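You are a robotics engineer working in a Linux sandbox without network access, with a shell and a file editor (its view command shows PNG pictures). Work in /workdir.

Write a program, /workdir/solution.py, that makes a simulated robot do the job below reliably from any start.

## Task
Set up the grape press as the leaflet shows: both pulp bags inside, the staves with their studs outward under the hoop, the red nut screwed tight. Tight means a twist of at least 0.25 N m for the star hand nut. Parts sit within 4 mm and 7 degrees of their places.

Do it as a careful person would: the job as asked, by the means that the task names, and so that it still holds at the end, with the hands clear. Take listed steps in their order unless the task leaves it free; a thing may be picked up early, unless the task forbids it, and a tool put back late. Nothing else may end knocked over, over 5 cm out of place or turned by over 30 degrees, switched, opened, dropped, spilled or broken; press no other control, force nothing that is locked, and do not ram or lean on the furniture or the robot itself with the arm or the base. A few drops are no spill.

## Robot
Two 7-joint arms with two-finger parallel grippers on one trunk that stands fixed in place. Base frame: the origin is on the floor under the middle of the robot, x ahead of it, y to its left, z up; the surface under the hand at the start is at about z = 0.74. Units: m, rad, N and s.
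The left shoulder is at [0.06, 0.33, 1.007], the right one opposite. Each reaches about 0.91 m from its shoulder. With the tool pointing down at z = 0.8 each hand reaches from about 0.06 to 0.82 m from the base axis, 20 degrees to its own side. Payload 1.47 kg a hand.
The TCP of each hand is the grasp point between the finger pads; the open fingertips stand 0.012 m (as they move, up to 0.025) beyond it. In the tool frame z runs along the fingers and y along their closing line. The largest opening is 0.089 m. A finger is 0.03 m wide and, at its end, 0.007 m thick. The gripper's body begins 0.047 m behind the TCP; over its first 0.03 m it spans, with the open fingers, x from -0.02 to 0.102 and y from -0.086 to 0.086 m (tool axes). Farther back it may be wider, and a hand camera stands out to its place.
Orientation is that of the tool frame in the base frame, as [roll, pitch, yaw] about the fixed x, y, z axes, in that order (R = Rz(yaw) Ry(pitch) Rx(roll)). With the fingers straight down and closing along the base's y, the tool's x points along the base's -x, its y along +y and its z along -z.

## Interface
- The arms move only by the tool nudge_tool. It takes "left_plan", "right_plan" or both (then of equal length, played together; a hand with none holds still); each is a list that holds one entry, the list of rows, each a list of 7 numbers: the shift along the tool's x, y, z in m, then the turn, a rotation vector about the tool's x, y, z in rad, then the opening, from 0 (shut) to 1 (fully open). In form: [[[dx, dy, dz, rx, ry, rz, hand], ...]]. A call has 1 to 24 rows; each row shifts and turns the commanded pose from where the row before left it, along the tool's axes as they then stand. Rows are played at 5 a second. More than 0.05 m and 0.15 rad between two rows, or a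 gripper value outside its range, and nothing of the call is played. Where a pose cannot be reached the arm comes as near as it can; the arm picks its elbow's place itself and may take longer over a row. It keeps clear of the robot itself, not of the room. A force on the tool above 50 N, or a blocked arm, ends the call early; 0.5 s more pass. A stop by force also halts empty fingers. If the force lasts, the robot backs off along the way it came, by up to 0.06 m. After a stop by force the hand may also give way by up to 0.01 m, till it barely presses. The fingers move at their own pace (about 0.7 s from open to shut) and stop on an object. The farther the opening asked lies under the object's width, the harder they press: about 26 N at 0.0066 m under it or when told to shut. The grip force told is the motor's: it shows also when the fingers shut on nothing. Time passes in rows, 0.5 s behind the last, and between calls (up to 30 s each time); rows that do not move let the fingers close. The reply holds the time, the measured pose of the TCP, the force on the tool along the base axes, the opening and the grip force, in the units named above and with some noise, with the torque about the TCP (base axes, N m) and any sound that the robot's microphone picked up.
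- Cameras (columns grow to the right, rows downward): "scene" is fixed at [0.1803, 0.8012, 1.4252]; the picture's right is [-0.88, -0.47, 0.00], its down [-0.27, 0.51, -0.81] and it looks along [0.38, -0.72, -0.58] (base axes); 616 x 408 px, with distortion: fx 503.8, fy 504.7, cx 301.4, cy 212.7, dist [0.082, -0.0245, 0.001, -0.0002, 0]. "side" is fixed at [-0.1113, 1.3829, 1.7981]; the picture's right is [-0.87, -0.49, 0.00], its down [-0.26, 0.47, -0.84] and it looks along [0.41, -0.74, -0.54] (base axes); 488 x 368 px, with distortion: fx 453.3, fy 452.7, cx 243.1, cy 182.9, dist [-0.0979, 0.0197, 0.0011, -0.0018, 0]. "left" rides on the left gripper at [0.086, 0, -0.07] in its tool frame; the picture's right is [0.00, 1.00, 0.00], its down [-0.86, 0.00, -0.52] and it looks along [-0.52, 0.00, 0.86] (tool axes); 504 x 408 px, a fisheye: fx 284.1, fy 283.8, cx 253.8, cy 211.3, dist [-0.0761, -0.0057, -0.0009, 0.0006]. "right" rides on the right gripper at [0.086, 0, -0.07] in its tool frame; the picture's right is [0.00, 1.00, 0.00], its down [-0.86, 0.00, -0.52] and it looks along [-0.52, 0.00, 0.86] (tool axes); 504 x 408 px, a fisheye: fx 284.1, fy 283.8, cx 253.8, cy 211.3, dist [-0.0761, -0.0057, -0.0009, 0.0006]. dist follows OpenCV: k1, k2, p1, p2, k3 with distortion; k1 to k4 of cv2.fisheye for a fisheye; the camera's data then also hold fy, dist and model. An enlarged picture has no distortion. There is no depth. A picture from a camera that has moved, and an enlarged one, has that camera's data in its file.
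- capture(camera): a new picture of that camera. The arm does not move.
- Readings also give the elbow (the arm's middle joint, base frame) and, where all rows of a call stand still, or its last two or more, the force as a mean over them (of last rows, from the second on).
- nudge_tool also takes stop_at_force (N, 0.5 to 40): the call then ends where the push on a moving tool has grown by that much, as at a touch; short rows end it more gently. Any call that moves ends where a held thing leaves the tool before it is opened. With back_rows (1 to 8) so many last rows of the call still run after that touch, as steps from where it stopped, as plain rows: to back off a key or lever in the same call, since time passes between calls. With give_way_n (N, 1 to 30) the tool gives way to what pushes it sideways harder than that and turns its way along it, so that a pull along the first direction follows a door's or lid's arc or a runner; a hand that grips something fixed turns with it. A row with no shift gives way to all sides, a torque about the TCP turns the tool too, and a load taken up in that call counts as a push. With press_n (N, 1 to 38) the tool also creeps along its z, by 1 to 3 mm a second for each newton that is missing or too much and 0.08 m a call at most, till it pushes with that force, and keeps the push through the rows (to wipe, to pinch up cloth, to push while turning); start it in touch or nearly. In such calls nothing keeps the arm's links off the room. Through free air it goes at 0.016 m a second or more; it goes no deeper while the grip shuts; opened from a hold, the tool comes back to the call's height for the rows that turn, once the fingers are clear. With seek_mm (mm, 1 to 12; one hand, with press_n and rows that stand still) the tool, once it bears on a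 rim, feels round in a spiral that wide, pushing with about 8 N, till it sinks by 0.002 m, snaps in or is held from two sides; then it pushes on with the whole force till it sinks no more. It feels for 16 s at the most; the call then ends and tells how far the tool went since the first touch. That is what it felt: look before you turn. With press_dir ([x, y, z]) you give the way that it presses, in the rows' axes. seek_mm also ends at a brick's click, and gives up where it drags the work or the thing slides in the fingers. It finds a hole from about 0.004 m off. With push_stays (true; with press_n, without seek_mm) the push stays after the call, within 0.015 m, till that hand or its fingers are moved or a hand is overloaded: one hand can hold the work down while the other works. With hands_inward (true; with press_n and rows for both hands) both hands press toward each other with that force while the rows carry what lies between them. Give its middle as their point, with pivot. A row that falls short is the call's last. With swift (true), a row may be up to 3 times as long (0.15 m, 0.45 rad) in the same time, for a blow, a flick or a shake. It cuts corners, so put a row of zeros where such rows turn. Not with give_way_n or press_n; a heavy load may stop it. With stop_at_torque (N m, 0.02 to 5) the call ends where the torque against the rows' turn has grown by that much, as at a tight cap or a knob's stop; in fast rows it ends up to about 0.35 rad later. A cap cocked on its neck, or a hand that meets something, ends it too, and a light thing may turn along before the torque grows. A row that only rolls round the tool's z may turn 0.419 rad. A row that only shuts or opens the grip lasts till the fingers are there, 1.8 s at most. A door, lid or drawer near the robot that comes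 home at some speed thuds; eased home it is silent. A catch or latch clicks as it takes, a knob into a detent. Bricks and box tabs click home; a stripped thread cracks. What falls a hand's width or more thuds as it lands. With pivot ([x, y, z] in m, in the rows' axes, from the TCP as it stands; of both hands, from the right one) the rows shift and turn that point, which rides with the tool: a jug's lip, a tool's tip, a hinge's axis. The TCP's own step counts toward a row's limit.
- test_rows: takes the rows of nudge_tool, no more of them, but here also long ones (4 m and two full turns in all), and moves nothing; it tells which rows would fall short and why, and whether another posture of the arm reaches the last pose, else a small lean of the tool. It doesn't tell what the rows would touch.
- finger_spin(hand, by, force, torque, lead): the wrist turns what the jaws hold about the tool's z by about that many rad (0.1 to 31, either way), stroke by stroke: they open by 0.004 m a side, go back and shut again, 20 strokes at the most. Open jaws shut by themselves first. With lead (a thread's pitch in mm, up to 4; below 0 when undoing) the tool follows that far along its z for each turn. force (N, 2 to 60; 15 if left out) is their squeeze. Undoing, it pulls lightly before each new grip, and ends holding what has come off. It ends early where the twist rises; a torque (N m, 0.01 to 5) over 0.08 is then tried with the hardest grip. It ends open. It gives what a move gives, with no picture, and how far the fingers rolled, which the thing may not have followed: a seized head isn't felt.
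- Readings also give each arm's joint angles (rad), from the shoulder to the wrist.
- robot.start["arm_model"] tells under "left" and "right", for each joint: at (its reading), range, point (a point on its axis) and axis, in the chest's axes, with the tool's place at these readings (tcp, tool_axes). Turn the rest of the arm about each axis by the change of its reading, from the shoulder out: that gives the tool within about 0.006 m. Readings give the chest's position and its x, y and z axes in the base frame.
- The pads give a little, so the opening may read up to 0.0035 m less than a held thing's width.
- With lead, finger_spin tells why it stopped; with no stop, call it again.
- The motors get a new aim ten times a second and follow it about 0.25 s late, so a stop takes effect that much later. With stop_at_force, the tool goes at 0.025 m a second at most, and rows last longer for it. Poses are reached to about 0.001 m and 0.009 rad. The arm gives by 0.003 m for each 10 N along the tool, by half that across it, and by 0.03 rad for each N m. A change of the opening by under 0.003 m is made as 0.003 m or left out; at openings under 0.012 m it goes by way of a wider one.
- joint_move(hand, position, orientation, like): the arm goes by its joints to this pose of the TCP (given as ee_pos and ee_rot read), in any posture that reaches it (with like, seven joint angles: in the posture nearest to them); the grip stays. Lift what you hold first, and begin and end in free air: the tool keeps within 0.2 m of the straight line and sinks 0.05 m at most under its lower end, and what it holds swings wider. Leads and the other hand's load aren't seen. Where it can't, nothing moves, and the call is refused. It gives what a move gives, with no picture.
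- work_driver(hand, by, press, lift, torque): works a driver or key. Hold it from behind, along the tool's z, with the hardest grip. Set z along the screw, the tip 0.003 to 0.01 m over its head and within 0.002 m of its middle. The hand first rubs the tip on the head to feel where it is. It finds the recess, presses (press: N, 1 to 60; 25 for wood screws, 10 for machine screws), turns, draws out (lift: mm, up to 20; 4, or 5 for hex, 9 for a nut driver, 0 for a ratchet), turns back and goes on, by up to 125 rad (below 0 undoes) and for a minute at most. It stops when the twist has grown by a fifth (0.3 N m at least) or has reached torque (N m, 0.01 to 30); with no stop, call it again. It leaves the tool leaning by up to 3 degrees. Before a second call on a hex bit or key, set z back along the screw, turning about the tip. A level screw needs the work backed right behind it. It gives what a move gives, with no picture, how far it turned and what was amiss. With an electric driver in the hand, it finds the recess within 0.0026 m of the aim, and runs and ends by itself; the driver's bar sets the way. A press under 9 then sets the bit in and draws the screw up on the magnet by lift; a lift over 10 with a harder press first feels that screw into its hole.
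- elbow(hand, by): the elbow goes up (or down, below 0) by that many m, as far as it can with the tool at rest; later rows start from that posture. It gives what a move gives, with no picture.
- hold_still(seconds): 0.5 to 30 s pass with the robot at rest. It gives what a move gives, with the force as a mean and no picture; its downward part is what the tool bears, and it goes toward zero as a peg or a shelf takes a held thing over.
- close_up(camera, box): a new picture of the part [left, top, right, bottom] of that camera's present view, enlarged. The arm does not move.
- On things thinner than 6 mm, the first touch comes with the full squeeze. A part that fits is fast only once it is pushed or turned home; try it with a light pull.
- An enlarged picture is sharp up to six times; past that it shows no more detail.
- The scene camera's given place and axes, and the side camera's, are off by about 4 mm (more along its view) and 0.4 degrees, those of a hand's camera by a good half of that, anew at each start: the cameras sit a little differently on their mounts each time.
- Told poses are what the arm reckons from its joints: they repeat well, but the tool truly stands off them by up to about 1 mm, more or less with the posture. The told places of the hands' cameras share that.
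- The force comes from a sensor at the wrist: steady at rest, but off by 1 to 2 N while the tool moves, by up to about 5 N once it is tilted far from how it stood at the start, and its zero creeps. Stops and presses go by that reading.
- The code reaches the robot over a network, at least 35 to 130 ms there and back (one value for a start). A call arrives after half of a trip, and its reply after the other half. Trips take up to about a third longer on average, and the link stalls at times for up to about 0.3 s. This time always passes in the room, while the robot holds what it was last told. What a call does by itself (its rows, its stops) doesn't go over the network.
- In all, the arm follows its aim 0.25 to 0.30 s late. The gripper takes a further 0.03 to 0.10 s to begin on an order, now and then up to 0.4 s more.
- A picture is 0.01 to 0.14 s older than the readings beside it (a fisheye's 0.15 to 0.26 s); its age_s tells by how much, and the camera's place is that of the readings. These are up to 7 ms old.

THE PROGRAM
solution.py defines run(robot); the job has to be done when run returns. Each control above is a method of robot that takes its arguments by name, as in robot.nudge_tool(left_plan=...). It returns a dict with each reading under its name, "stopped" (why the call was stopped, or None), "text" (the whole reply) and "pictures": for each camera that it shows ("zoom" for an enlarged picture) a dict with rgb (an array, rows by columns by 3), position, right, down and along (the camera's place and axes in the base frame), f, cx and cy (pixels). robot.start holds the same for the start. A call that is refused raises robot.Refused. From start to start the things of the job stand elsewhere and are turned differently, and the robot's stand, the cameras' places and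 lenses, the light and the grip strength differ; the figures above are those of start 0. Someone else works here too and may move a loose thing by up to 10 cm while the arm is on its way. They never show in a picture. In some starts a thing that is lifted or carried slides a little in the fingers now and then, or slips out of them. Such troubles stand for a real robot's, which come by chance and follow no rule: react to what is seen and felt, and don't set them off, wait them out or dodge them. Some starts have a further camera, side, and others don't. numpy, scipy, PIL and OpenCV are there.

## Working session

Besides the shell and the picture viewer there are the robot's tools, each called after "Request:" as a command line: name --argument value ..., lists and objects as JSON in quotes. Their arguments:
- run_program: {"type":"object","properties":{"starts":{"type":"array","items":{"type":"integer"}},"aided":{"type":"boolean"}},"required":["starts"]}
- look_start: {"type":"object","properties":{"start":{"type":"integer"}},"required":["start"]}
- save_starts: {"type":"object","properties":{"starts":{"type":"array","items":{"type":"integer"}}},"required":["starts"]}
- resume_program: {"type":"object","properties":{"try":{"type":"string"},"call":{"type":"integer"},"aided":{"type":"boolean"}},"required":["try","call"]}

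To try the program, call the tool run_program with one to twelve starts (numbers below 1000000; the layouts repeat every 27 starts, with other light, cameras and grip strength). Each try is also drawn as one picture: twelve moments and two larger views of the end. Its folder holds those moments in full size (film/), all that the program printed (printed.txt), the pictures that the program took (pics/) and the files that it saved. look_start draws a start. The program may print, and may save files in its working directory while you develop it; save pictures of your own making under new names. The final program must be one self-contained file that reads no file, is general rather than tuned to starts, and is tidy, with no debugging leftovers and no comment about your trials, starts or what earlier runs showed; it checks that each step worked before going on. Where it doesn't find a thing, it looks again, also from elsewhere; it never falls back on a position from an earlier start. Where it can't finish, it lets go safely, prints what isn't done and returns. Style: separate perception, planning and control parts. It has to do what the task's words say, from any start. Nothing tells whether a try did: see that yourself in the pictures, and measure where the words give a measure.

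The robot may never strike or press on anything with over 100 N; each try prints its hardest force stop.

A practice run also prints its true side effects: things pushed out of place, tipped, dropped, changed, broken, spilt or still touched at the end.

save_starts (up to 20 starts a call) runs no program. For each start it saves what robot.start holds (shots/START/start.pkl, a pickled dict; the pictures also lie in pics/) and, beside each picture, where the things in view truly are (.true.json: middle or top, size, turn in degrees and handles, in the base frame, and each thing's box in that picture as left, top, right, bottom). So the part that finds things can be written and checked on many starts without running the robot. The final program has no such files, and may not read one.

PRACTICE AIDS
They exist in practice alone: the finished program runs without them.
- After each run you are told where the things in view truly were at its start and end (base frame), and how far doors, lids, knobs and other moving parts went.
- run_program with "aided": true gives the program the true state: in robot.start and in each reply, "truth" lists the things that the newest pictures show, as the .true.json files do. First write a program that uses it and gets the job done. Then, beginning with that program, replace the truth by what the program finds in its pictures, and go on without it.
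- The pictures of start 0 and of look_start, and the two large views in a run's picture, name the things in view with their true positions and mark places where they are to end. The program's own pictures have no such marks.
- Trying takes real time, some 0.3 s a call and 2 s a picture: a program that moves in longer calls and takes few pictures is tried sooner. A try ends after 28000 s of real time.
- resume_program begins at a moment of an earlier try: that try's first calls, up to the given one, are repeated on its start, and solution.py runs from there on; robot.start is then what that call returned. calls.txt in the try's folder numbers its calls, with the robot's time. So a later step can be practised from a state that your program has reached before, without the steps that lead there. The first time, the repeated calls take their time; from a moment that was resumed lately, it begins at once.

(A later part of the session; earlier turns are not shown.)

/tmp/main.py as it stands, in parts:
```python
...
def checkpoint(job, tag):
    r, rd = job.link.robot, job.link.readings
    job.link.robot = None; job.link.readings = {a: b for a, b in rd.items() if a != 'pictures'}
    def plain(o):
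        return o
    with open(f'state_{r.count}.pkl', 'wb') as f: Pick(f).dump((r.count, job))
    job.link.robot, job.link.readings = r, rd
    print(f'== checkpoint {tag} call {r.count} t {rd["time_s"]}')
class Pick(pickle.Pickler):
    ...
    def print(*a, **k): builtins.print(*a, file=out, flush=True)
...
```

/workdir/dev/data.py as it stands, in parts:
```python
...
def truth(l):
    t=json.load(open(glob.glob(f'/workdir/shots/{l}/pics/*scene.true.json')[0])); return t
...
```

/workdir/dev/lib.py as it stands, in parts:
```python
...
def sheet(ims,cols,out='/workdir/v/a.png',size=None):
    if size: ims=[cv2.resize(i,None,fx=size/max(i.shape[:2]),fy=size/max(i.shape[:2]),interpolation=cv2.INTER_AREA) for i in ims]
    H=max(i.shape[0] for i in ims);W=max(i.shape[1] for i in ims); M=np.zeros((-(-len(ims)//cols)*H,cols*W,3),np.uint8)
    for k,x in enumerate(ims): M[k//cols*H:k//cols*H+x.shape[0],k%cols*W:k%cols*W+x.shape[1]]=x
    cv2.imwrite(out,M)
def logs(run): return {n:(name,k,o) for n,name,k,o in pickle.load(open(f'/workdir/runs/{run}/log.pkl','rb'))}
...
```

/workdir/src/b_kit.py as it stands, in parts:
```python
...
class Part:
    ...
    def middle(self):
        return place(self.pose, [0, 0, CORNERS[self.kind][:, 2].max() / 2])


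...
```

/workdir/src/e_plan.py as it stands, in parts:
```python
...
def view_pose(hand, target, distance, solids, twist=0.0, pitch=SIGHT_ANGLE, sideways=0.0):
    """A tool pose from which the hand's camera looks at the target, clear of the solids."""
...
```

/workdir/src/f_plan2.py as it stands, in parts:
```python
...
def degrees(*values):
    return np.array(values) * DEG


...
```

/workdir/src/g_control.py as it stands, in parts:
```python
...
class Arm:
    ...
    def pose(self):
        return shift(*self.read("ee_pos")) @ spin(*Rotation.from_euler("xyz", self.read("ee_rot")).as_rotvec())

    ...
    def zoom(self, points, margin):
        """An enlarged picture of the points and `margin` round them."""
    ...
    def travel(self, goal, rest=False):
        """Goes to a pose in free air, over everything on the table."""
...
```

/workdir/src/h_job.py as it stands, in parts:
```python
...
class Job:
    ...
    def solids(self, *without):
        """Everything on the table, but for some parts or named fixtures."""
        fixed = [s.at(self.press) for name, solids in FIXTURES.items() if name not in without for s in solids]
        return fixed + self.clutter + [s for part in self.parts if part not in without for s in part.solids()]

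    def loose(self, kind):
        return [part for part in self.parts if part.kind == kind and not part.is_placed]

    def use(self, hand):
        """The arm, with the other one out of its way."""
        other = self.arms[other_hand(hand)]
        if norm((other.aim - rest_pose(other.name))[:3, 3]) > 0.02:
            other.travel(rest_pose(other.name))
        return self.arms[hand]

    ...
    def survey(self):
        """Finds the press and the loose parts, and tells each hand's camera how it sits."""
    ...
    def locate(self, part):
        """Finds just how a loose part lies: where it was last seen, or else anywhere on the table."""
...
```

```bash
cd /workdir && cat src/d_see2b.py src/d_see3.py dev/harness.py dev/m_all.py dev/lib.py mk.sh build.sh dev/show.sh
```

```text
# ----------------------------------------------------------------------------- the hoop

def find_hoop(views, press, ignored):
    """The hoop's pose, roughly: a thin dark ring, turned as the two brown spots beside it are."""
    step, bottom = 0.002, MAT_Z + HOOP_ON_BARS
    grid = level_grid(press, TABLE_X, TABLE_Y, HOOP_ON_BARS + HOOP_BAND / 2, step)
    score = 0
    for view in views:
        bright = view.sample(view.rgb.max(-1), grid) + 1
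        around = cv2.morphologyEx(bright, cv2.MORPH_CLOSE, np.ones((7, 7), np.uint8))
        line = np.minimum(1 - bright / around, 0.3) * view.sample((view.warm < 0.2) & ~covered(view, ignored), grid) * (bright > 2)
        score = np.maximum(score, ring_mean(line.astype(np.float32), HOOP_RADIUS / step - 1, HOOP_RADIUS / step + 1))
    if score.max() < 0.07:
        return None
    centre = grid[np.unravel_index(score.argmax(), score.shape)] * (1, 1, 0) + bottom * UP
    poses = [shift(*centre) @ spin(z=angle) for angle in np.arange(-90, 90, 2) * DEG]
    spots = np.array([place(pose, [[0, s * HANDLE_RADIUS, z] for s in (1, -1) for z in (0.02, 0.03, HANDLE_TOP)]) for pose in poses])
    brown = sum(view.sample((view.warm > 0.0) & (view.cool > -0.3), spots) for view in views).reshape(len(poses), 2, 3).sum(2)
    brown = np.sqrt(brown).sum(1)
    return poses[sum(np.roll(brown, k) for k in range(-2, 3)).argmax()]


def band_edges(view, pose):
    """The inner and the outer outline of the hoop's band, the band on the higher side."""
    eye, edges = place(inverse(pose), view.pose[:3, 3]), []
    for side in (1, -1):
        ring = circle_edges(HOOP_RADIUS + side * HOOP_THICKNESS / 2, 0, 90, side > 0)
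        wall_shows = side * ((eye - ring[:, :3]) * ring[:, :3]).sum(1) > 0
        ring[~wall_shows, 2] = HOOP_BAND
        edges.append(ring[np.abs(ring[:, 0]) > 0.01])
    return np.vstack(edges)


# -------------------------------------------------------------------------- loose parts

APPARENT_AREA = {"bag": 0.0035, "plate": 0.0085, "washer": 0.00065, "nut": 0.0011}


def spot(views, kind, press, ignored):
    """Where wide views show patches of a kind's colour and size, the likeliest first."""
    found = []
    for view in views:
        for outline in blobs(view, kind, ignored):
            point = view.on_level(outline.mean(0), MAT_Z + CORNERS[kind][:, 2].max() / 2)
            sight = point - view.pose[:3, 3]
            area = cv2.contourArea(outline) * (norm(sight) / view.focal[0]) ** 2
            doubt = abs(np.log(area / APPARENT_AREA[kind])) + 1 + unit(sight)[2]
            x, y, _ = place(inverse(press), point)
            if doubt < 1.0 and TABLE_X[0] < x < TABLE_X[1] and abs(y) < TABLE_Y[1]:
                found.append((doubt, point))
    points = []
    for _, point in sorted(found, key=lambda one: one[0]):
        if all(norm(point - other) > 0.04 for other in points):
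            points.append(point)
    return points


def rough_poses(views, kind, press, ignored):
    """Where a part of this kind may lie, by wide views, the likeliest first."""
    if kind == "hoop":
        return [pose for pose in [find_hoop(views, press, ignored)] if pose is not None]
    return [shift(*point[:2], MAT_Z) for point in spot(views, kind, press, ignored)]


def attitudes(kind):
    """Ways in which a part may lie, to start a fit from."""
    turns = [spin(z=a) for a in np.arange(4) * np.pi / 2]
    if kind == "bag":
        eighths = [spin(z=a) for a in np.arange(8) * np.pi / 4]
        return eighths + [turn @ spin(y=tip) for turn in eighths[:4] for tip in (np.pi / 2, -np.pi / 2)]
    tilts = [np.eye(4)] + [turn @ spin(y=40 * DEG) @ inverse(turn) for turn in turns]
    return {"plate": tilts[:1] + [turn @ spin(y=8 * DEG) for turn in turns], "washer": tilts, "nut": [t @ spin(z=a) for t in tilts for a in (0, np.pi / 4)]}[kind]


def in_front(view, point, solids):
    """Those solids that reach nearer to the camera than the point and stand about in line with it."""
    eye = view.pose[:3, 3]
    line = eye + np.linspace(0, 1, 40)[:, None] * (point - eye)
    return [s for s in solids if s.distance(line).min() < 0.06 and s.distance(eye) < norm(point - eye)]


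def sight_part(view, part, ignored, hiding=()):
    """Lines of sight round the patch of the part's colour that is nearest to where it is expected."""
    expected = tuple(view.project(part.middle()))
    scale = norm(part.middle() - view.pose[:3, 3]) / view.focal[0]
    outlines = blobs(view, part.kind, ignored, 0.15 * APPARENT_AREA[part.kind] / scale ** 2)
    if not outlines:
        return None
    outline = max(outlines, key=lambda o: cv2.pointPolygonTest(o, expected, True))
    rays = free_rays(view, outline, list(ignored) + in_front(view, part.middle(), hiding))
    return rays if len(rays) > 20 else None


def meeting_point(sightings):
    """The point nearest to the middle lines of sight."""
    across = [np.eye(3) - np.outer(*2 * [unit(rays.max(0) + rays.min(0))]) for _, rays in sightings]
    return np.linalg.solve(sum(across), sum(a @ view.pose[:3, 3] for a, (view, _) in zip(across, sightings)))


RIMS = {"washer": [(WASHER_RADIUS, WASHER_HEIGHT), (HOLE_RADIUS, WASHER_HEIGHT)],
        "plate": [(PLATE_RADIUS, PLATE_DISC), (HOLE_RADIUS, PLATE_HEIGHT)]}


def rim_edges(view, kind, pose):
    """The upper rim and the hole of a round part, and as much of its lower rim as the view shows."""
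    radius, eye = RIMS[kind][0][0], place(inverse(pose), view.pose[:3, 3])
    lower = circle_edges(radius, 0.002 * (kind == "plate"), 40, True)
    lower = lower[((eye - lower[:, :3]) * lower[:, :3]).sum(1) > 0.15 * radius * norm(eye)]
    return np.vstack([circle_edges(*rim, 50, True) for rim in RIMS[kind]] + [lower])


def telling_edges(view, kind, pose):
    """The edges by which a part is told in a view, each set with the image that shows it best."""
    red, green, blue = np.moveaxis(view.rgb, 2, 0)
    if kind == "hoop":
        handles = np.vstack([box_edges(view, pose, handle, [0.002] * 3) for handle in HANDLES])
        return [(band_edges(view, pose), -40 * np.log(view.rgb.max(-1) + 5)), (handles, view.rgb)]
    if kind in RIMS:
        edges = rim_edges(view, kind, pose)
        return [(edges[unhidden(view, place(pose, edges[:, :3]), Part(kind, pose).solids()[1:])], view.rgb)]
    image = np.minimum(red, blue) - 0.5 * green if kind == "bag" else red - 1.3 * green
    return [(hull_edges(view, pose, PIECES[kind]), image)]


def trace_part(views, kind, pose, spread, doubt, hiding=(), frame=None):
    """A part's pose by its edges, from a guess within `doubt`; and the misfit."""
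    sets = [(view, image, edges[unhidden(view, place(pose, edges[:, :3]), hiding)])
            for view in views for edges, image in telling_edges(view, kind, pose)]
    pose, share = fit_pose(*zip(*sets), pose, spread, reaches_for(views[0], pose[:3, 3], doubt), frame)
    return pose, 0.002 * (1 - share)


def refit(sightings, kind, pose, spread):
    """A part's pose, from a near guess; and the misfit. Shiny round parts are told by their edges."""
    if kind not in RIMS:
        return fit_outline(sightings, PIECES[kind], pose, spread)
    return trace_part([view for view, _ in sightings], kind, pose, np.multiply(spread, [1, 1, 1, 1, 1, 0]),
                      0.0025 if kind == "washer" else 0.005)


def fit_part(sightings, kind):
    """A loose part's pose from two close views; and the misfit."""
    middle, height, spread = meeting_point(sightings), CORNERS[kind][:, 2].max(), [0.02] * 3 + [0.6] * 3
    thinned = [(view, rays[::3]) for view, rays in sightings]
    starts = [shift(*middle) @ attitude @ shift(z=-height / 2) for attitude in attitudes(kind)]
    shapes = [PIECES[kind]] + (kind == "washer") * [[circle(WASHER_RADIUS, WASHER_HEIGHT)]]
    first = spread[:3] + [0] * 3 if kind == "plate" else spread
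    fits = sorted((fit_outline(thinned, shape, start, first, 14) for start in starts for shape in shapes), key=lambda fit: fit[1])
    poses = [pose if pose[2, 2] > 0 or kind == "nut" else pose @ shift(z=height) @ spin(x=np.pi) for pose, _ in fits]
    pose, misfit = min((refit(sightings, kind, pose, spread) for pose in poses[:10 if kind in RIMS else 2]),
                       key=lambda fit: fit[1])
    if tilt_of(pose) < 3.5 * DEG:
        pose = turned(pose, swing(pose[:3, 2], UP), place(pose, height * UP))
        pose, misfit = refit(sightings, kind, pose, [0.02, 0.02, 0.02, 0, 0, 0.6])
    return pose, misfit


WORST_MISFIT = {"bag": 0.0016, "hoop": 0.0012, "plate": 0.0011, "washer": 0.0013, "nut": 0.0009}


def recognise(views, part, press, ignored, hiding):
    """A loose part's pose from two close views of where it is expected; None if they don't show it."""
    if part.kind == "hoop":
        pose = find_hoop(views, press, ignored)
        if pose is None:
            return None
        pose, misfit = trace_part(views, "hoop", pose, [0.005] * 3 + [0.05] * 3, 0.005)
        if tilt_of(pose) < 1.5 * DEG:
            pose = levelled(pose)
    else:
        sightings = [(view, sight_part(view, part, ignored, hiding)) for view in views]
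        if any(rays is None for _, rays in sightings):
            return None
        pose, misfit = fit_part(sightings, part.kind)
    print("   recognise", part.kind, pose[:3, 3].round(4), "yaw", round(bearing(pose[:, 0]) / DEG, 1), "tilt", round(tilt_of(pose) / DEG, 1), "mis", round(misfit * 1000, 2))  # dbg
    return pose if misfit < WORST_MISFIT[part.kind] else None


def look_again(view, part, frame, spread, hiding):
    """A part's pose from one more view; None if it is not about where it is believed to be."""
    fits = [trace_part([view], part.kind, part.pose, spread, doubt, hiding, frame) for doubt in (0.002, 0.006)]
    pose, misfit = min(fits, key=lambda fit: fit[1])
    change = inverse(frame) @ pose @ inverse(part.pose) @ frame  # dbg
    print("   again", part.kind, (change[:3, 3] * 1000).round(1), (turn_of(change) / DEG).round(1), "mis", round(misfit * 1000, 2))  # dbg
    return pose if misfit < WORST_MISFIT[part.kind] else None


import pickle, time, traceback
np.set_printoptions(suppress=True, linewidth=200)
class Rec:
    def __init__(s, robot):
        s.r = robot; s.start = robot.start; s.Refused = robot.Refused; s.count = 0; s.logs = []; s.real = {}
    def __getattr__(s, name):
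        if name.startswith('__'): raise AttributeError(name)
        def f(**k):
            t = time.time(); out = getattr(s.r, name)(**k); s.count += 1
            s.real[name] = s.real.get(name, 0) + time.time() - t
            s.logs.append((s.count, name, k, {a: b for a, b in out.items() if a != 'pictures'})); return out
        return f
def checkpoint(job, tag):
    r, rd = job.link.robot, job.link.readings
    job.link.robot = None; job.link.readings = {a: b for a, b in rd.items() if a != 'pictures'}
    def plain(o):
        return o
    with open(f'state_{r.count}.pkl', 'wb') as f: Pick(f).dump((r.count, job))
    job.link.robot, job.link.readings = r, rd
    print(f'== checkpoint {tag} call {r.count} t {rd["time_s"]}')
class Pick(pickle.Pickler):
    def reducer_override(s, o):
        if isinstance(o, type) and globals().get(o.__name__) is o and o.__name__ in OURS: return (str.upper, ('@' + o.__name__,))
        if type(o).__name__ in OURS: return (dict, (), None, None, iter([('__cls__', type(o).__name__), ('vars', vars(o))]))
        return NotImplemented
OURS = ('Job', 'Link', 'Arm', 'Part', 'Solid', 'Camera', 'View')
def revive(o, memo):
    if id(o) in memo: return memo[id(o)]
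    if isinstance(o, dict) and '__cls__' in o:
        n = object.__new__(globals()[o['__cls__']]); memo[id(o)] = n
        for k, v in o['vars'].items(): setattr(n, k, revive(v, memo))
        return n
    if isinstance(o, dict): return {k: revive(v, memo) for k, v in o.items()}
    if isinstance(o, list): return [revive(v, memo) for v in o]
    if isinstance(o, tuple): return tuple(revive(v, memo) for v in o)
    return o
def restore(path, rec):
    count, raw = pickle.load(open(path, 'rb')); job = revive(raw, {})
    if rec is not None: job.link.robot = rec; job.link.readings = rec.start; rec.count = count
    return job
def run(robot):
    global print
    import builtins
    out = open('dbg.txt', 'w')
    def print(*a, **k): builtins.print(*a, file=out, flush=True)
    rec = Rec(robot); t = time.time()
    try: main(rec)
    except Exception: print(traceback.format_exc())
    builtins.print(''.join(l[:160] for l in open('dbg.txt').readlines()[-2:]))
    print('real', round(time.time() - t), {k: round(v) for k, v in rec.real.items()})
    pickle.dump(rec.logs, open('log.pkl', 'wb'))
def truths(job):
    t = job.link.readings.get('truth') or []
    return t if isinstance(t, list) else t['things']
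def report(job, part):
    T = [t for t in truths(job) if part.kind in t['name']]
    if T:
        c = part.middle() + (0.004 * part.pose[:3, 0] if part.kind == 'stave' else 0)
        t = min(T, key=lambda t: norm(c - t['centre'])); print('   TRUTH err', ((c - t['centre']) * 1000).round(1), 'tilt', t.get('tilt'), 'yaw', t.get('yaw'))
def finish(job, robot, survey=False, kinds=("bag", "stave", "hoop", "plate", "washer", "nut")):
    try:
        if survey: job.survey(); checkpoint(job, 'survey')
        for kind in kinds: job.set_all(kind); checkpoint(job, kind)
    except (Trouble, robot.Refused) as e:
        print(traceback.format_exc()); checkpoint(job, 'trouble')
        for a in job.arms.values(): a.glance()
        robot.capture(camera='scene'); print('TROUBLE', repr(e)); return
    job.withdraw(); print('ALL DONE', kinds)
def main(robot):
    job = Job(robot)
    finish(job, robot, True)
import sys,glob,os; sys.path.insert(0,'/workdir/dev')
from data import *
for f in sorted(glob.glob('/workdir/src/[a-y]_*.py'))+['/workdir/dev/harness.py']: exec(compile(open(f).read(),f,'exec'))
def dots(view,pts,col=(0,255,0),im=None,sc=1):
    if im is None: im=cv2.resize(np.ascontiguousarray(view.rgb[...,::-1].clip(0,255).astype(np.uint8)),None,fx=sc,fy=sc,interpolation=cv2.INTER_CUBIC)
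    for u in view.project(np.asarray(pts)[:,:3]):
        if abs(u).max()<3000: cv2.circle(im,(int(((u[0]+.5)*sc-.5)*16),int(((u[1]+.5)*sc-.5)*16)),14,col,-1,cv2.LINE_AA,4)
    return im
def sheet(ims,cols,out='/workdir/v/a.png',size=None):
    if size: ims=[cv2.resize(i,None,fx=size/max(i.shape[:2]),fy=size/max(i.shape[:2]),interpolation=cv2.INTER_AREA) for i in ims]
    H=max(i.shape[0] for i in ims);W=max(i.shape[1] for i in ims); M=np.zeros((-(-len(ims)//cols)*H,cols*W,3),np.uint8)
    for k,x in enumerate(ims): M[k//cols*H:k//cols*H+x.shape[0],k%cols*W:k%cols*W+x.shape[1]]=x
    cv2.imwrite(out,M)
def logs(run): return {n:(name,k,o) for n,name,k,o in pickle.load(open(f'/workdir/runs/{run}/log.pkl','rb'))}
def state(run,n): return restore(f'/workdir/runs/{run}/state_{n}.pkl',None)
def zooms(run,what='close_up'):
    ns=[n for n,v in logs(run).items() if v[0]==what]
    fs=sorted(glob.glob(f'/workdir/runs/{run}/pics/*_zoom.png')) if what=='close_up' else sorted(f for f in glob.glob(f'/workdir/runs/{run}/pics/*.png') if f.endswith(('left.png','right.png')) and '/000_' not in f)
    return dict(zip(ns,fs[-len(ns):]))
def viewof(run,n,J,L=None):
    L=L or logs(run); a=J.arms[L[n][1]['camera']]; return View(pic(zooms(run,L[n][0])[n]),a.mount_error,a.cast)
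#!/bin/bash
cd /workdir; cat dev/harness.py "$1" > /tmp/main.py; ./build.sh /tmp/main.py
#!/bin/bash
# usage: build.sh main.py [final]
cd /workdir
cat src/[a-y]_*.py "$1" > solution.py
if [ "$2" = final ]; then sed -i '/# dbg$/d' solution.py; fi
python3 -m py_compile solution.py && python3 -m pyflakes solution.py 2>/dev/null
#!/bin/bash
for d in /workdir/runs/$1_start${2:-*}; do echo "--- $(basename $d)"; grep -v "spotted\|calibrated\|File\|^    [a-z]\|\^\^\|settle\|elbow 0\|boxes\|   stud\|Traceback\|^$" $d/dbg.txt | cut -c1-200; done
```

```bash
cd /workdir && dev/show.sh 029 32 | head -40; ls runs/029_start32/pics | head -60 | tr '\n' ' '; cat dev/t22.py; cat dev/data.py
```

```text
--- 029_start32
== checkpoint survey call 24 t 40.4
   recognise bag [0.782  0.0946 0.7521] yaw -0.0 tilt 0.0 mis 0.25
   TRUTH err [ 0.  -0.4  0.4] tilt 0 yaw -90.0
[51s #31] take bag left cost 4.0 w 0.04 0.061 roll 6 lean [21, 20] to [ 0.467 -0.01   0.74 ] 0
   again bag [-0.4  0.6  0. ] [0.  0.  2.1] mis 0.84
   grip bag 0.0428 27.5 [0.2 0.3 0.4]
[74s #39] put down [-0.      0.0002  0.0024] [-0.4  0.7 -0.2]
[85s #45]   elsewhere bag 0.006
   recognise bag [ 0.4663 -0.0116  0.7409] yaw 59.3 tilt 0.0 mis 0.29
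   TRUTH err [0.3 0.4 1.2] tilt 0 yaw -30.0
[92s #49] take bag left cost 1.1 w 0.04 0.061 roll 0 lean [20, 20] to [ 0.684 -0.07   0.778] 0
   again bag [-1.2 -0.3  0. ] [ 0.  -0.   0.3] mis 0.38
   grip bag 0.0381 28.1 [-0.5  0.8  0.4]
[115s #61]   lowered [0.3 0.4 1.5] [-0.1 -0.1  0.5] [ 0.08 -0.01  0.01]
   again bag [-0.1 -0.5  0. ] [ 0.  -0.  -0.6] mis 0.32
[118s #65] placed True
   recognise bag [0.7768 0.3537 0.7534] yaw 153.4 tilt 85.2 mis 1.16
   TRUTH err [ 0.1 -0.1 -4.3] tilt 90 yaw 0.0
[126s #70] take bag left cost 7.1 w 0.055 0.078 roll 0 lean [5, 47] to [ 0.445 -0.018  0.901] 133
   again bag [-2.6  0.4  0. ] [ 0.  0. -0.] mis 0.76
   grip bag 0.0577 28.0 [-0.1  0.3  2.7]
   missed [  0.5 -12.9  12.8] [-0.8  0.4  0.4]
   STOP stopped in row 3 (left hand): the held thing left the tool; the commanded pose is now the measured one
   elbow 1 7 7 0.8999999999999773 [ 0.1  2.3 -0. ]
[176s #86] put down [-0.0141 -0.0016  0.0007] [-0.9  0.4  2.6]
[183s #90]   elsewhere bag 0.013
   recognise bag [0.4865 0.0228 0.7623] yaw 140.8 tilt 66.7 mis 0.76
   TRUTH err [-0.3 -0.2 -1.9] tilt 66 yaw 27.0
[192s #94] take bag right cost 8.3 w 0.04 0.061 roll 18 lean [46, 20] to [ 0.467 -0.01   0.74 ] 0
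   again bag [ 0.8 -1.2 -0. ] [-0.   0.  -2.9] mis 1.13
   missed [-4.4  3.5  5.8] [0.  0.2 1.5]
[212s #102]   elsewhere bag 0.016
   recognise bag [0.4977 0.0134 0.762 ] yaw 143.7 tilt 66.6 mis 0.7
   TRUTH err [ 0.1  0.  -1.2] tilt 66 yaw 30.0
[221s #106] take bag right cost 8.2 w 0.04 0.061 roll 18 lean [47, 10] to [ 0.467 -0.01   0.74 ] 0
   again bag [ 0.8 -1.5 -0. ] [-0.   0.  -3.3] mis 1.14
   missed [-4.2  4.6  6. ] [ 0.1 -0.1  1.6]
[240s #114]   elsewhere bag 0.014
   recognise bag [0.5068 0.0049 0.762 ] yaw 142.2 tilt 65.7 mis 0.75
000_left.json 000_left.png 000_right.json 000_right.png 000_scene.json 000_scene.png 000_side.json 000_side.png 007_left.json 007_left.png 008_right.json 008_right.png 009_left.json 009_left.png 010_right.json 010_right.png 014_zoom.json 014_zoom.png 016_zoom.json 016_zoom.png 019_zoom.json 019_zoom.png 024_zoom.json 024_zoom.png 026_zoom.json 026_zoom.png 029_zoom.json 029_zoom.png 033_left.json 033_left.png 034_zoom.json 034_zoom.png 037_zoom.json 037_zoom.png 040_zoom.json 040_zoom.png 057_right.json 057_right.png 058_zoom.json 058_zoom.png 060_zoom.json 060_zoom.png 064_zoom.json 064_zoom.png 072_zoom.json 072_zoom.png 081_zoom.json 081_zoom.png 084_left.json 084_left.png 085_zoom.json 085_zoom.png 087_zoom.json 087_zoom.png 090_zoom.json 090_zoom.png 098_right.json 098_right.png 113_left.json 113_left.png from t8 import *
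for l in (0,5,13,7,22,24,25):
    press=press_of(l); rack=[Part('stave',press@shift(x,y,0)@spin(z=np.pi)) for x in RACK_X for y in RACK_Y]
    T=[t for t in truth(l)['things'] if 'bag' in t['name']]; B=[b for b,_ in bags_of(l)]
    for b,t in zip(B,T):
        if t['tilt']>45: b.pose=shift(*t['centre'])@spin(z=(t['yaw']+90)*DEG)@spin(y=(90 if l==5 else -90)*DEG)@shift(z=-.0275)
    job=object.__new__(Job); job.press=press; job.parts=rack+B; job.clutter=[]; G=seats('bag',press,[])
    for b,t in zip(B,T):
        r=[]; t0=time.time()
        for k in range(4):
            w=plan_exact(b,G,job.solids(b))
            if w: r.append('E'); break
            w=plan_staging(b,press,G,job.solids(b)); p=b
            if not w: p=job.obstacle(b,G); w=p and plan_staging(p,press,[],job.solids(p))
            if not w: r.append('NONE'); break
            r.append(p.kind+' '+desc(w,p)+f' gap{w.grasp.gap*1000:.0f} tilt{tilt_of(w.goal)/DEG:.0f}'); p.pose=w.goal
            if w.taker: r.append(f'TAKER lean{np.arccos(-w.taker[1][2,2])/DEG:.0f} tw{twist_of(other_hand(w.hand),w.taker[1])/DEG:.0f}'); b.pose=plan_leaving('bag',other_hand(w.hand),w.taker[0],press,G,job.solids(b))
        print(l,t['tilt'],round(time.time()-t0),' | '.join(r))
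import glob,json,pickle,numpy as np,cv2
def truth(l):
    t=json.load(open(glob.glob(f'/workdir/shots/{l}/pics/*scene.true.json')[0])); return t
def pic(f):
    d=json.load(open(f[:-4]+'.json')); d['rgb']=cv2.imread(f)[...,::-1].copy(); return d
def survey(l):
    r=glob.glob(f'/workdir/runs/0[01][901]_start{l+27}')[0]
    return [pic(r+'/pics/'+n+'.png') for n in ('004_left','006_right','007_zoom')]
```

```bash
cd /workdir && cat > /tmp/a.py <<'E'
import sys; sys.path.insert(0,'/workdir/dev')
from lib import *
P='/workdir/runs/029_start32/pics/'
ims=[cv2.imread(P+n+'.png') for n in ('009_left','057_right','058_zoom','060_zoom','064_zoom','072_zoom')]
import glob
print(sorted(os.path.basename(f) for f in glob.glob(P+'*.png')))
L=logs('029_start32')
for n in range(60,90): print(n,L[n][0],{k:v for k,v in L[n][1].items() if 'plan' not in k}, L[n][2].get('stopped'), L[n][2].get('left_force'))
sheet(ims,3,size=480)
E
python3 /tmp/a.py
```

```text
['000_left.png', '000_right.png', '000_scene.png', '000_side.png', '007_left.png', '008_right.png', '009_left.png', '010_right.png', '014_zoom.png', '016_zoom.png', '019_zoom.png', '024_zoom.png', '026_zoom.png', '029_zoom.png', '033_left.png', '034_zoom.png', '037_zoom.png', '040_zoom.png', '057_right.png', '058_zoom.png', '060_zoom.png', '064_zoom.png', '072_zoom.png', '081_zoom.png', '084_left.png', '085_zoom.png', '087_zoom.png', '090_zoom.png', '098_right.png', '113_left.png', '114_zoom.png', '116_zoom.png', '121_zoom.png', '127_left.png', '128_zoom.png', '130_zoom.png', '135_zoom.png', '141_left.png', '142_zoom.png', '144_zoom.png', '149_zoom.png', '155_left.png', '156_zoom.png', '158_zoom.png', '162_zoom.png', '167_left.png', '168_zoom.png', '170_zoom.png', '175_zoom.png', '183_left.png', '184_zoom.png', '186_zoom.png', '190_zoom.png',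 '194_right.png', '195_zoom.png', '197_zoom.png', '200_zoom.png', '204_right.png', '205_zoom.png', '207_zoom.png', '212_zoom.png', '218_right.png', '219_zoom.png', '221_zoom.png', '224_zoom.png', '228_right.png', '229_zoom.png', '231_zoom.png', '236_zoom.png', '241_right.png', '242_zoom.png', '244_zoom.png', '247_zoom.png', '251_left.png', '252_right.png', '253_scene.png']
60 nudge_tool {} None [-0.3, -0.1, -1.0]
61 nudge_tool {'stop_at_force': 3} stopped in row 12 (left hand): the force on the tool changed by as much as was asked; the commanded pose now lies on the row's line, as far along as the tool got [-0.1, -0.1, 0.5]
62 nudge_tool {} None [-0.4, 0.2, 0.3]
63 nudge_tool {} None [-0.4, 0.2, 1.1]
64 hold_still {'seconds': 0.5} None [-0.4, 0.3, 0.4]
65 close_up {'camera': 'left', 'box': [138, 61, 361, 283]} None None
66 nudge_tool {} None [-0.5, 0.3, -0.1]
67 capture {'camera': 'left'} None None
68 close_up {'camera': 'left', 'box': [169, 98, 334, 264]} None None
69 nudge_tool {} None [-1.0, 1.0, 0.1]
70 close_up {'camera': 'left', 'box': [168, 98, 334, 264]} None None
71 nudge_tool {} None [0.0, 0.0, 0.3]
72 close_up {'camera': 'left', 'box': [132, 64, 367, 299]} None None
73 nudge_tool {'stop_at_force': 5} None [-0.1, 0.1, 1.5]
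74 nudge_tool {} None [-0.1, 0.3, 2.7]
75 nudge_tool {} None [-0.3, 0.1, -2.4]
76 nudge_tool {} None [-0.9, 0.0, -0.6]
77 nudge_tool {} None [-0.6, 0.3, -0.1]
78 capture {'camera': 'right'} None None
79 nudge_tool {'stop_at_force': 5} stopped in row 3 (right hand): the force on the tool changed by as much as was asked; the commanded pose now lies on the row's line, as far along as the tool got [-0.6, 0.1, -0.1]
80 nudge_tool {} None [-1.0, 0.2, -0.3]
81 nudge_tool {} None [-1.3, 0.2, -0.4]
82 nudge_tool {} None [0.3, 0.2, -0.3]
83 nudge_tool {} stopped in row 3 (left hand): the held thing left the tool; the commanded pose is now the measured one [-0.5, 0.3, 1.8]
84 elbow {'hand': 'left', 'by': 0.2} None [-0.5, 0.3, 1.6]
85 nudge_tool {} None [-0.2, -0.3, 3.1]
86 nudge_tool {'stop_at_force': 2.5} stopped in row 4 (left hand): the force on the tool changed by as much as was asked; the commanded pose now lies on the row's line, as far along as the tool got [-0.9, 0.4, 2.6]
87 nudge_tool {} None [0.2, -0.2, 0.5]
88 nudge_tool {} None [-0.4, 0.6, -0.6]
89 nudge_tool {} None [-0.7, 1.0, 0.2]
```

View /workdir/v/a.png

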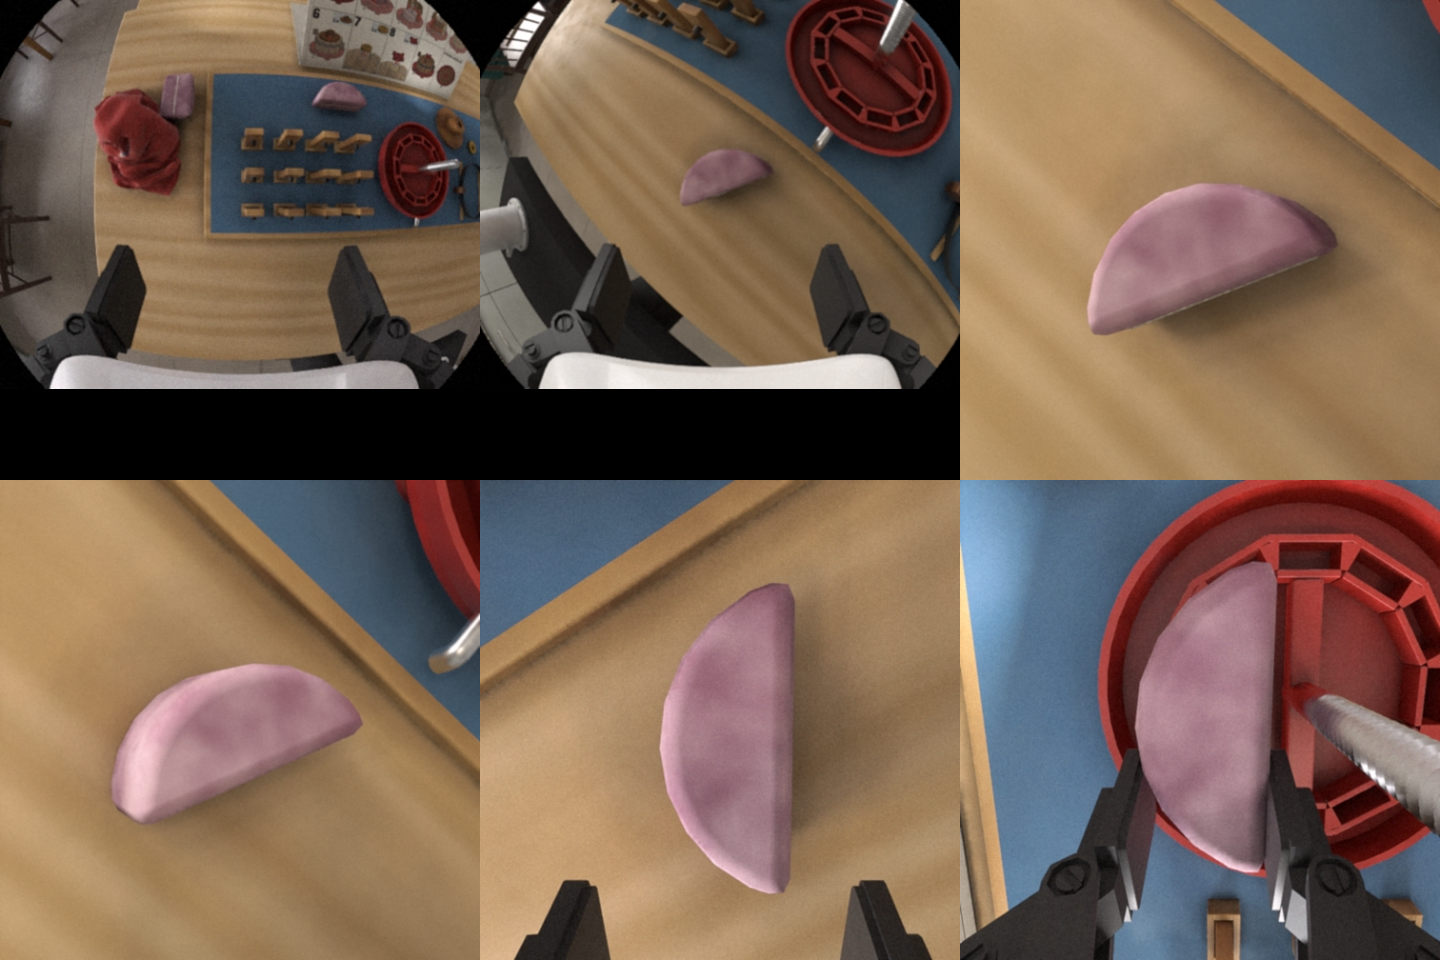

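```bash
cd /workdir && cat > /tmp/a.py <<'E'
import sys; sys.path.insert(0,'/workdir/dev')
from lib import *
P='/workdir/runs/029_start32/pics/'
ims=[cv2.imread(P+n+'.png') for n in ('084_left','085_zoom','087_zoom','090_zoom','098_right','113_left')]
sheet(ims,3,size=480)
E
python3 /tmp/a.py
```

```text
(no output)
```

View /workdir/v/a.png

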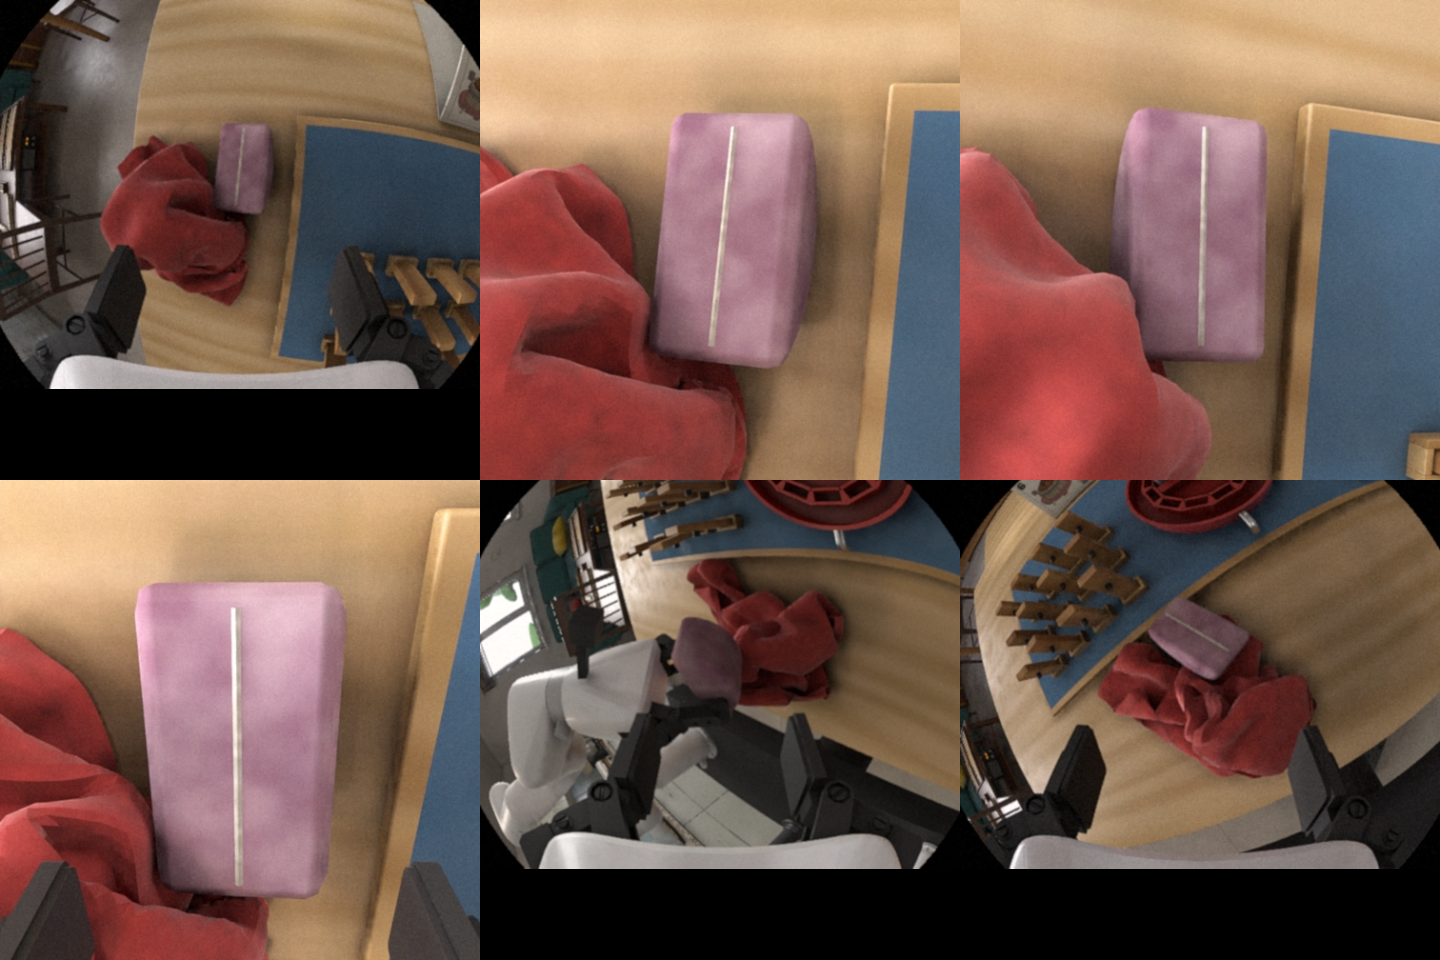

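```bash
cd /workdir && cat > /tmp/a.py <<'E'
import sys; sys.path.insert(0,'/workdir/dev')
from lib import *
ims=[]
for l in range(27):
    im=np.ascontiguousarray(survey(l)[0]['rgb'][20:300,20:420,::-1]); cv2.putText(im,str(l),(5,25),0,.9,(0,255,0),2); ims.append(im)
sheet(ims,6,size=280)
E
python3 /tmp/a.py
```

```text
(no output)
```

View /workdir/v/a.png

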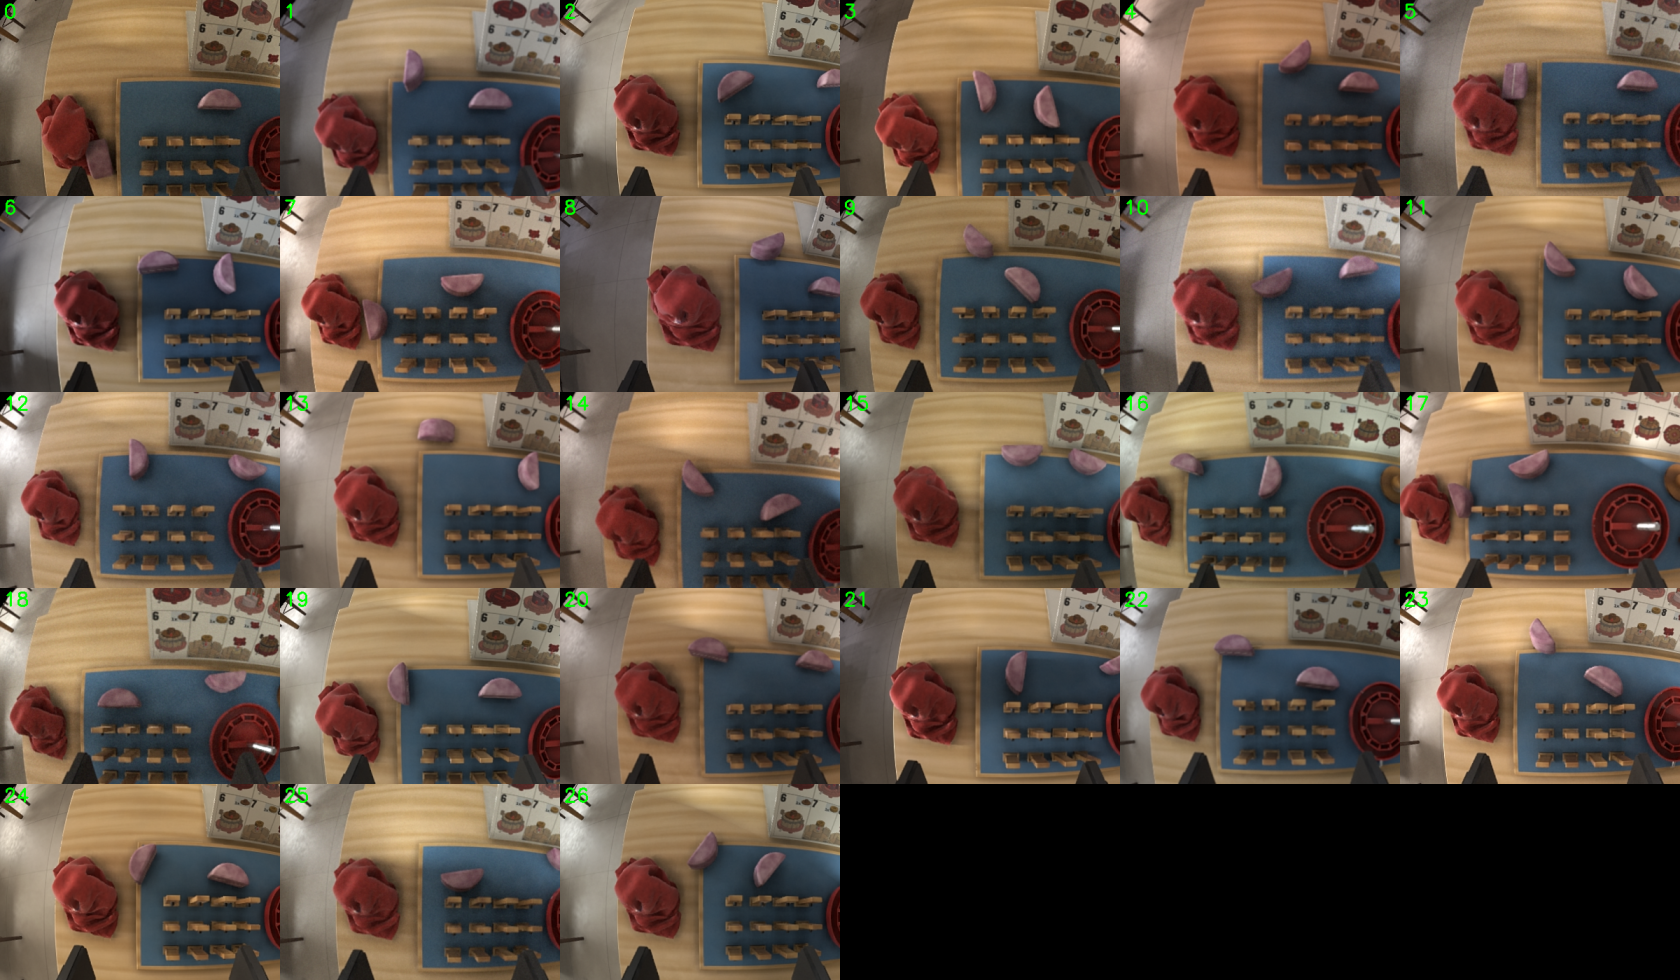

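```bash
cd /workdir; for d in runs/*; do s=${d##*start}; l=$((s % 27)); case $l in 0|5|7|17|13) echo -n "$d($l) ";; esac; done; echo; ls runs/029_start27/pics | grep png | tr '\n' ' '; dev/show.sh 029 27 | tail -22; python3 - <<'E'
import sys; sys.path.insert(0,'/workdir/dev')
from data import *
for l in (0,5,7,17,13):
    print(l,[(t['name'],t['centre'],t.get('tilt'),t.get('yaw')) for t in truth(l)['things'] if 'stave' not in t['name'] and 'hoop' not in t['name']])
E
```

```text
runs/003_start0(0) runs/004_start0(0) runs/005_start0(0) runs/006_start0(0) runs/007_start0(0) runs/008_start0(0) runs/009_start27(0) runs/009_start32(5) runs/009_start34(7) runs/010_start40(13) runs/010_start44(17) runs/012_start0(0) runs/015_start54(0) runs/015_start59(5) runs/015_start67(13) runs/029_start27(0) runs/029_start32(5) 
000_left.png 000_right.png 000_scene.png 000_side.png 008_left.png 009_right.png 010_left.png 011_right.png 015_zoom.png 017_zoom.png 020_zoom.png 024_zoom.png 026_zoom.png 029_zoom.png 033_left.png 034_zoom.png 036_zoom.png 039_zoom.png 045_zoom.png 055_zoom.png 058_left.png 059_zoom.png 061_zoom.png 064_zoom.png 080_right.png 081_zoom.png 084_zoom.png 088_zoom.png 095_zoom.png 103_zoom.png    grip bag 0.038 24.0 [0.1 0.4 0.1]
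[70s #40]   lowered [0.2 0.3 0.3] [ 0.7 -0.2 -0.2] [ 0.02  0.   -0.02]
   again bag [ 0.5 -1.2  0. ] [ 0.   0.  -0.5] mis 0.44
[73s #44] placed True
   recognise bag [0.6066 0.3957 0.758 ] yaw -46.3 tilt 76.0 mis 0.85
   TRUTH err [ 3.2  2.5 -1.4] tilt 75 yaw -168.0
[82s #49] take bag left cost 18.5 w 0.04 0.061 roll 30 lean [44, 30] to [ 0.418 -0.019  0.74 ] 0
   again bag [ 0.1 -3.4  0. ] [-0.  -0.  -0.2] mis 1.22
   grip bag 0.0568 23.0 [-0.5  0.3  2.4]
[104s #57] put down [-0.0006  0.0012  0.0101] [ 0.1  0.2 -1.7]
[116s #63]   elsewhere bag 0.024
   recognise bag [ 0.4111 -0.0455  0.7395] yaw -105.5 tilt 0.0 mis 0.25
   TRUTH err [ 0.1  1.5 -0.3] tilt 0 yaw 165.0
[123s #67] take bag left cost 1.2 w 0.04 0.061 roll 0 lean [20, 20] to [ 0.577 -0.018  0.778] 0
   again bag [-0.  1. -0.] [-0.  -0.   0.6] mis 0.61
   grip bag 0.0384 24.3 [-0.4  0.5  0.8]
[145s #78]   lowered [ 0.5 -0.  -0.2] [ 0.2  0.5 -0.1] [-0.06  0.05  0.02]
   again bag [-1.  -1.7 -0. ] [ 0.  -0.  -0.5] mis 0.73
[149s #82] placed True
== checkpoint bag call 82 t 148.8
ALL DONE ('bag',)
real 409 {'nudge_tool': 355, 'joint_move': 14, 'hold_still': 4, 'capture': 7, 'close_up': 17, 'elbow': 5}
0 [('grape press pan', [0.595, -0.02, 0.831], 0, -90.0), ('grape pulp bag', [0.598, 0.419, 0.766], 75, -168.0), ('grape pulp bag', [0.732, 0.145, 0.779], 0, -90.0)]
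5 [('grape press pan', [0.645, -0.07, 0.831], 0, -90.0), ('grape pulp bag', [0.777, 0.381, 0.76], 90, 0.0), ('grape pulp bag', [0.782, 0.095, 0.779], 0, -90.0)]
7 [('grape press pan', [0.645, 0.03, 0.831], 0, -90.0), ('grape pulp bag', [0.681, 0.421, 0.779], 0, -167.0), ('grape pulp bag', [0.75, 0.229, 0.779], 0, 96.0)]
17 [('grape press pan', [0.645, 0.119, 0.831], 0, -90.0), ('grape pulp bag', [0.722, 0.515, 0.779], 0, -153.0), ('grape pulp bag', [0.785, 0.341, 0.779], 0, 113.0)]
13 [('grape press pan', [0.645, -0.07, 0.831], 0, -90.0), ('grape pulp bag', [0.896, 0.288, 0.76], 90, 84.0), ('grape pulp bag', [0.79, 0.066, 0.779], 0, -5.0)]
```

```bash
cd /workdir && cat > dev/m_h.py <<'E'
def main(robot):
    job = Job(robot)
    job.survey(); checkpoint(job, 'survey')
    bag = max(job.loose("bag"), key=lambda b: b.pose[1, 3])
    job.locate(bag)
    arm = job.use("left")
    for pitch, side in degrees((25, -40), (55, -20), (55, 20), (25, 35), (-5, 0), (25, 0)):
        arm.travel(view_pose("left", bag.middle(), 0.27, job.solids(), 0, pitch, side), rest=True)
        arm.zoom(bag.middle()[None], 0.11)
    checkpoint(job, 'seen')
E
./mk.sh dev/m_h.py
```

```text
(no output)
```

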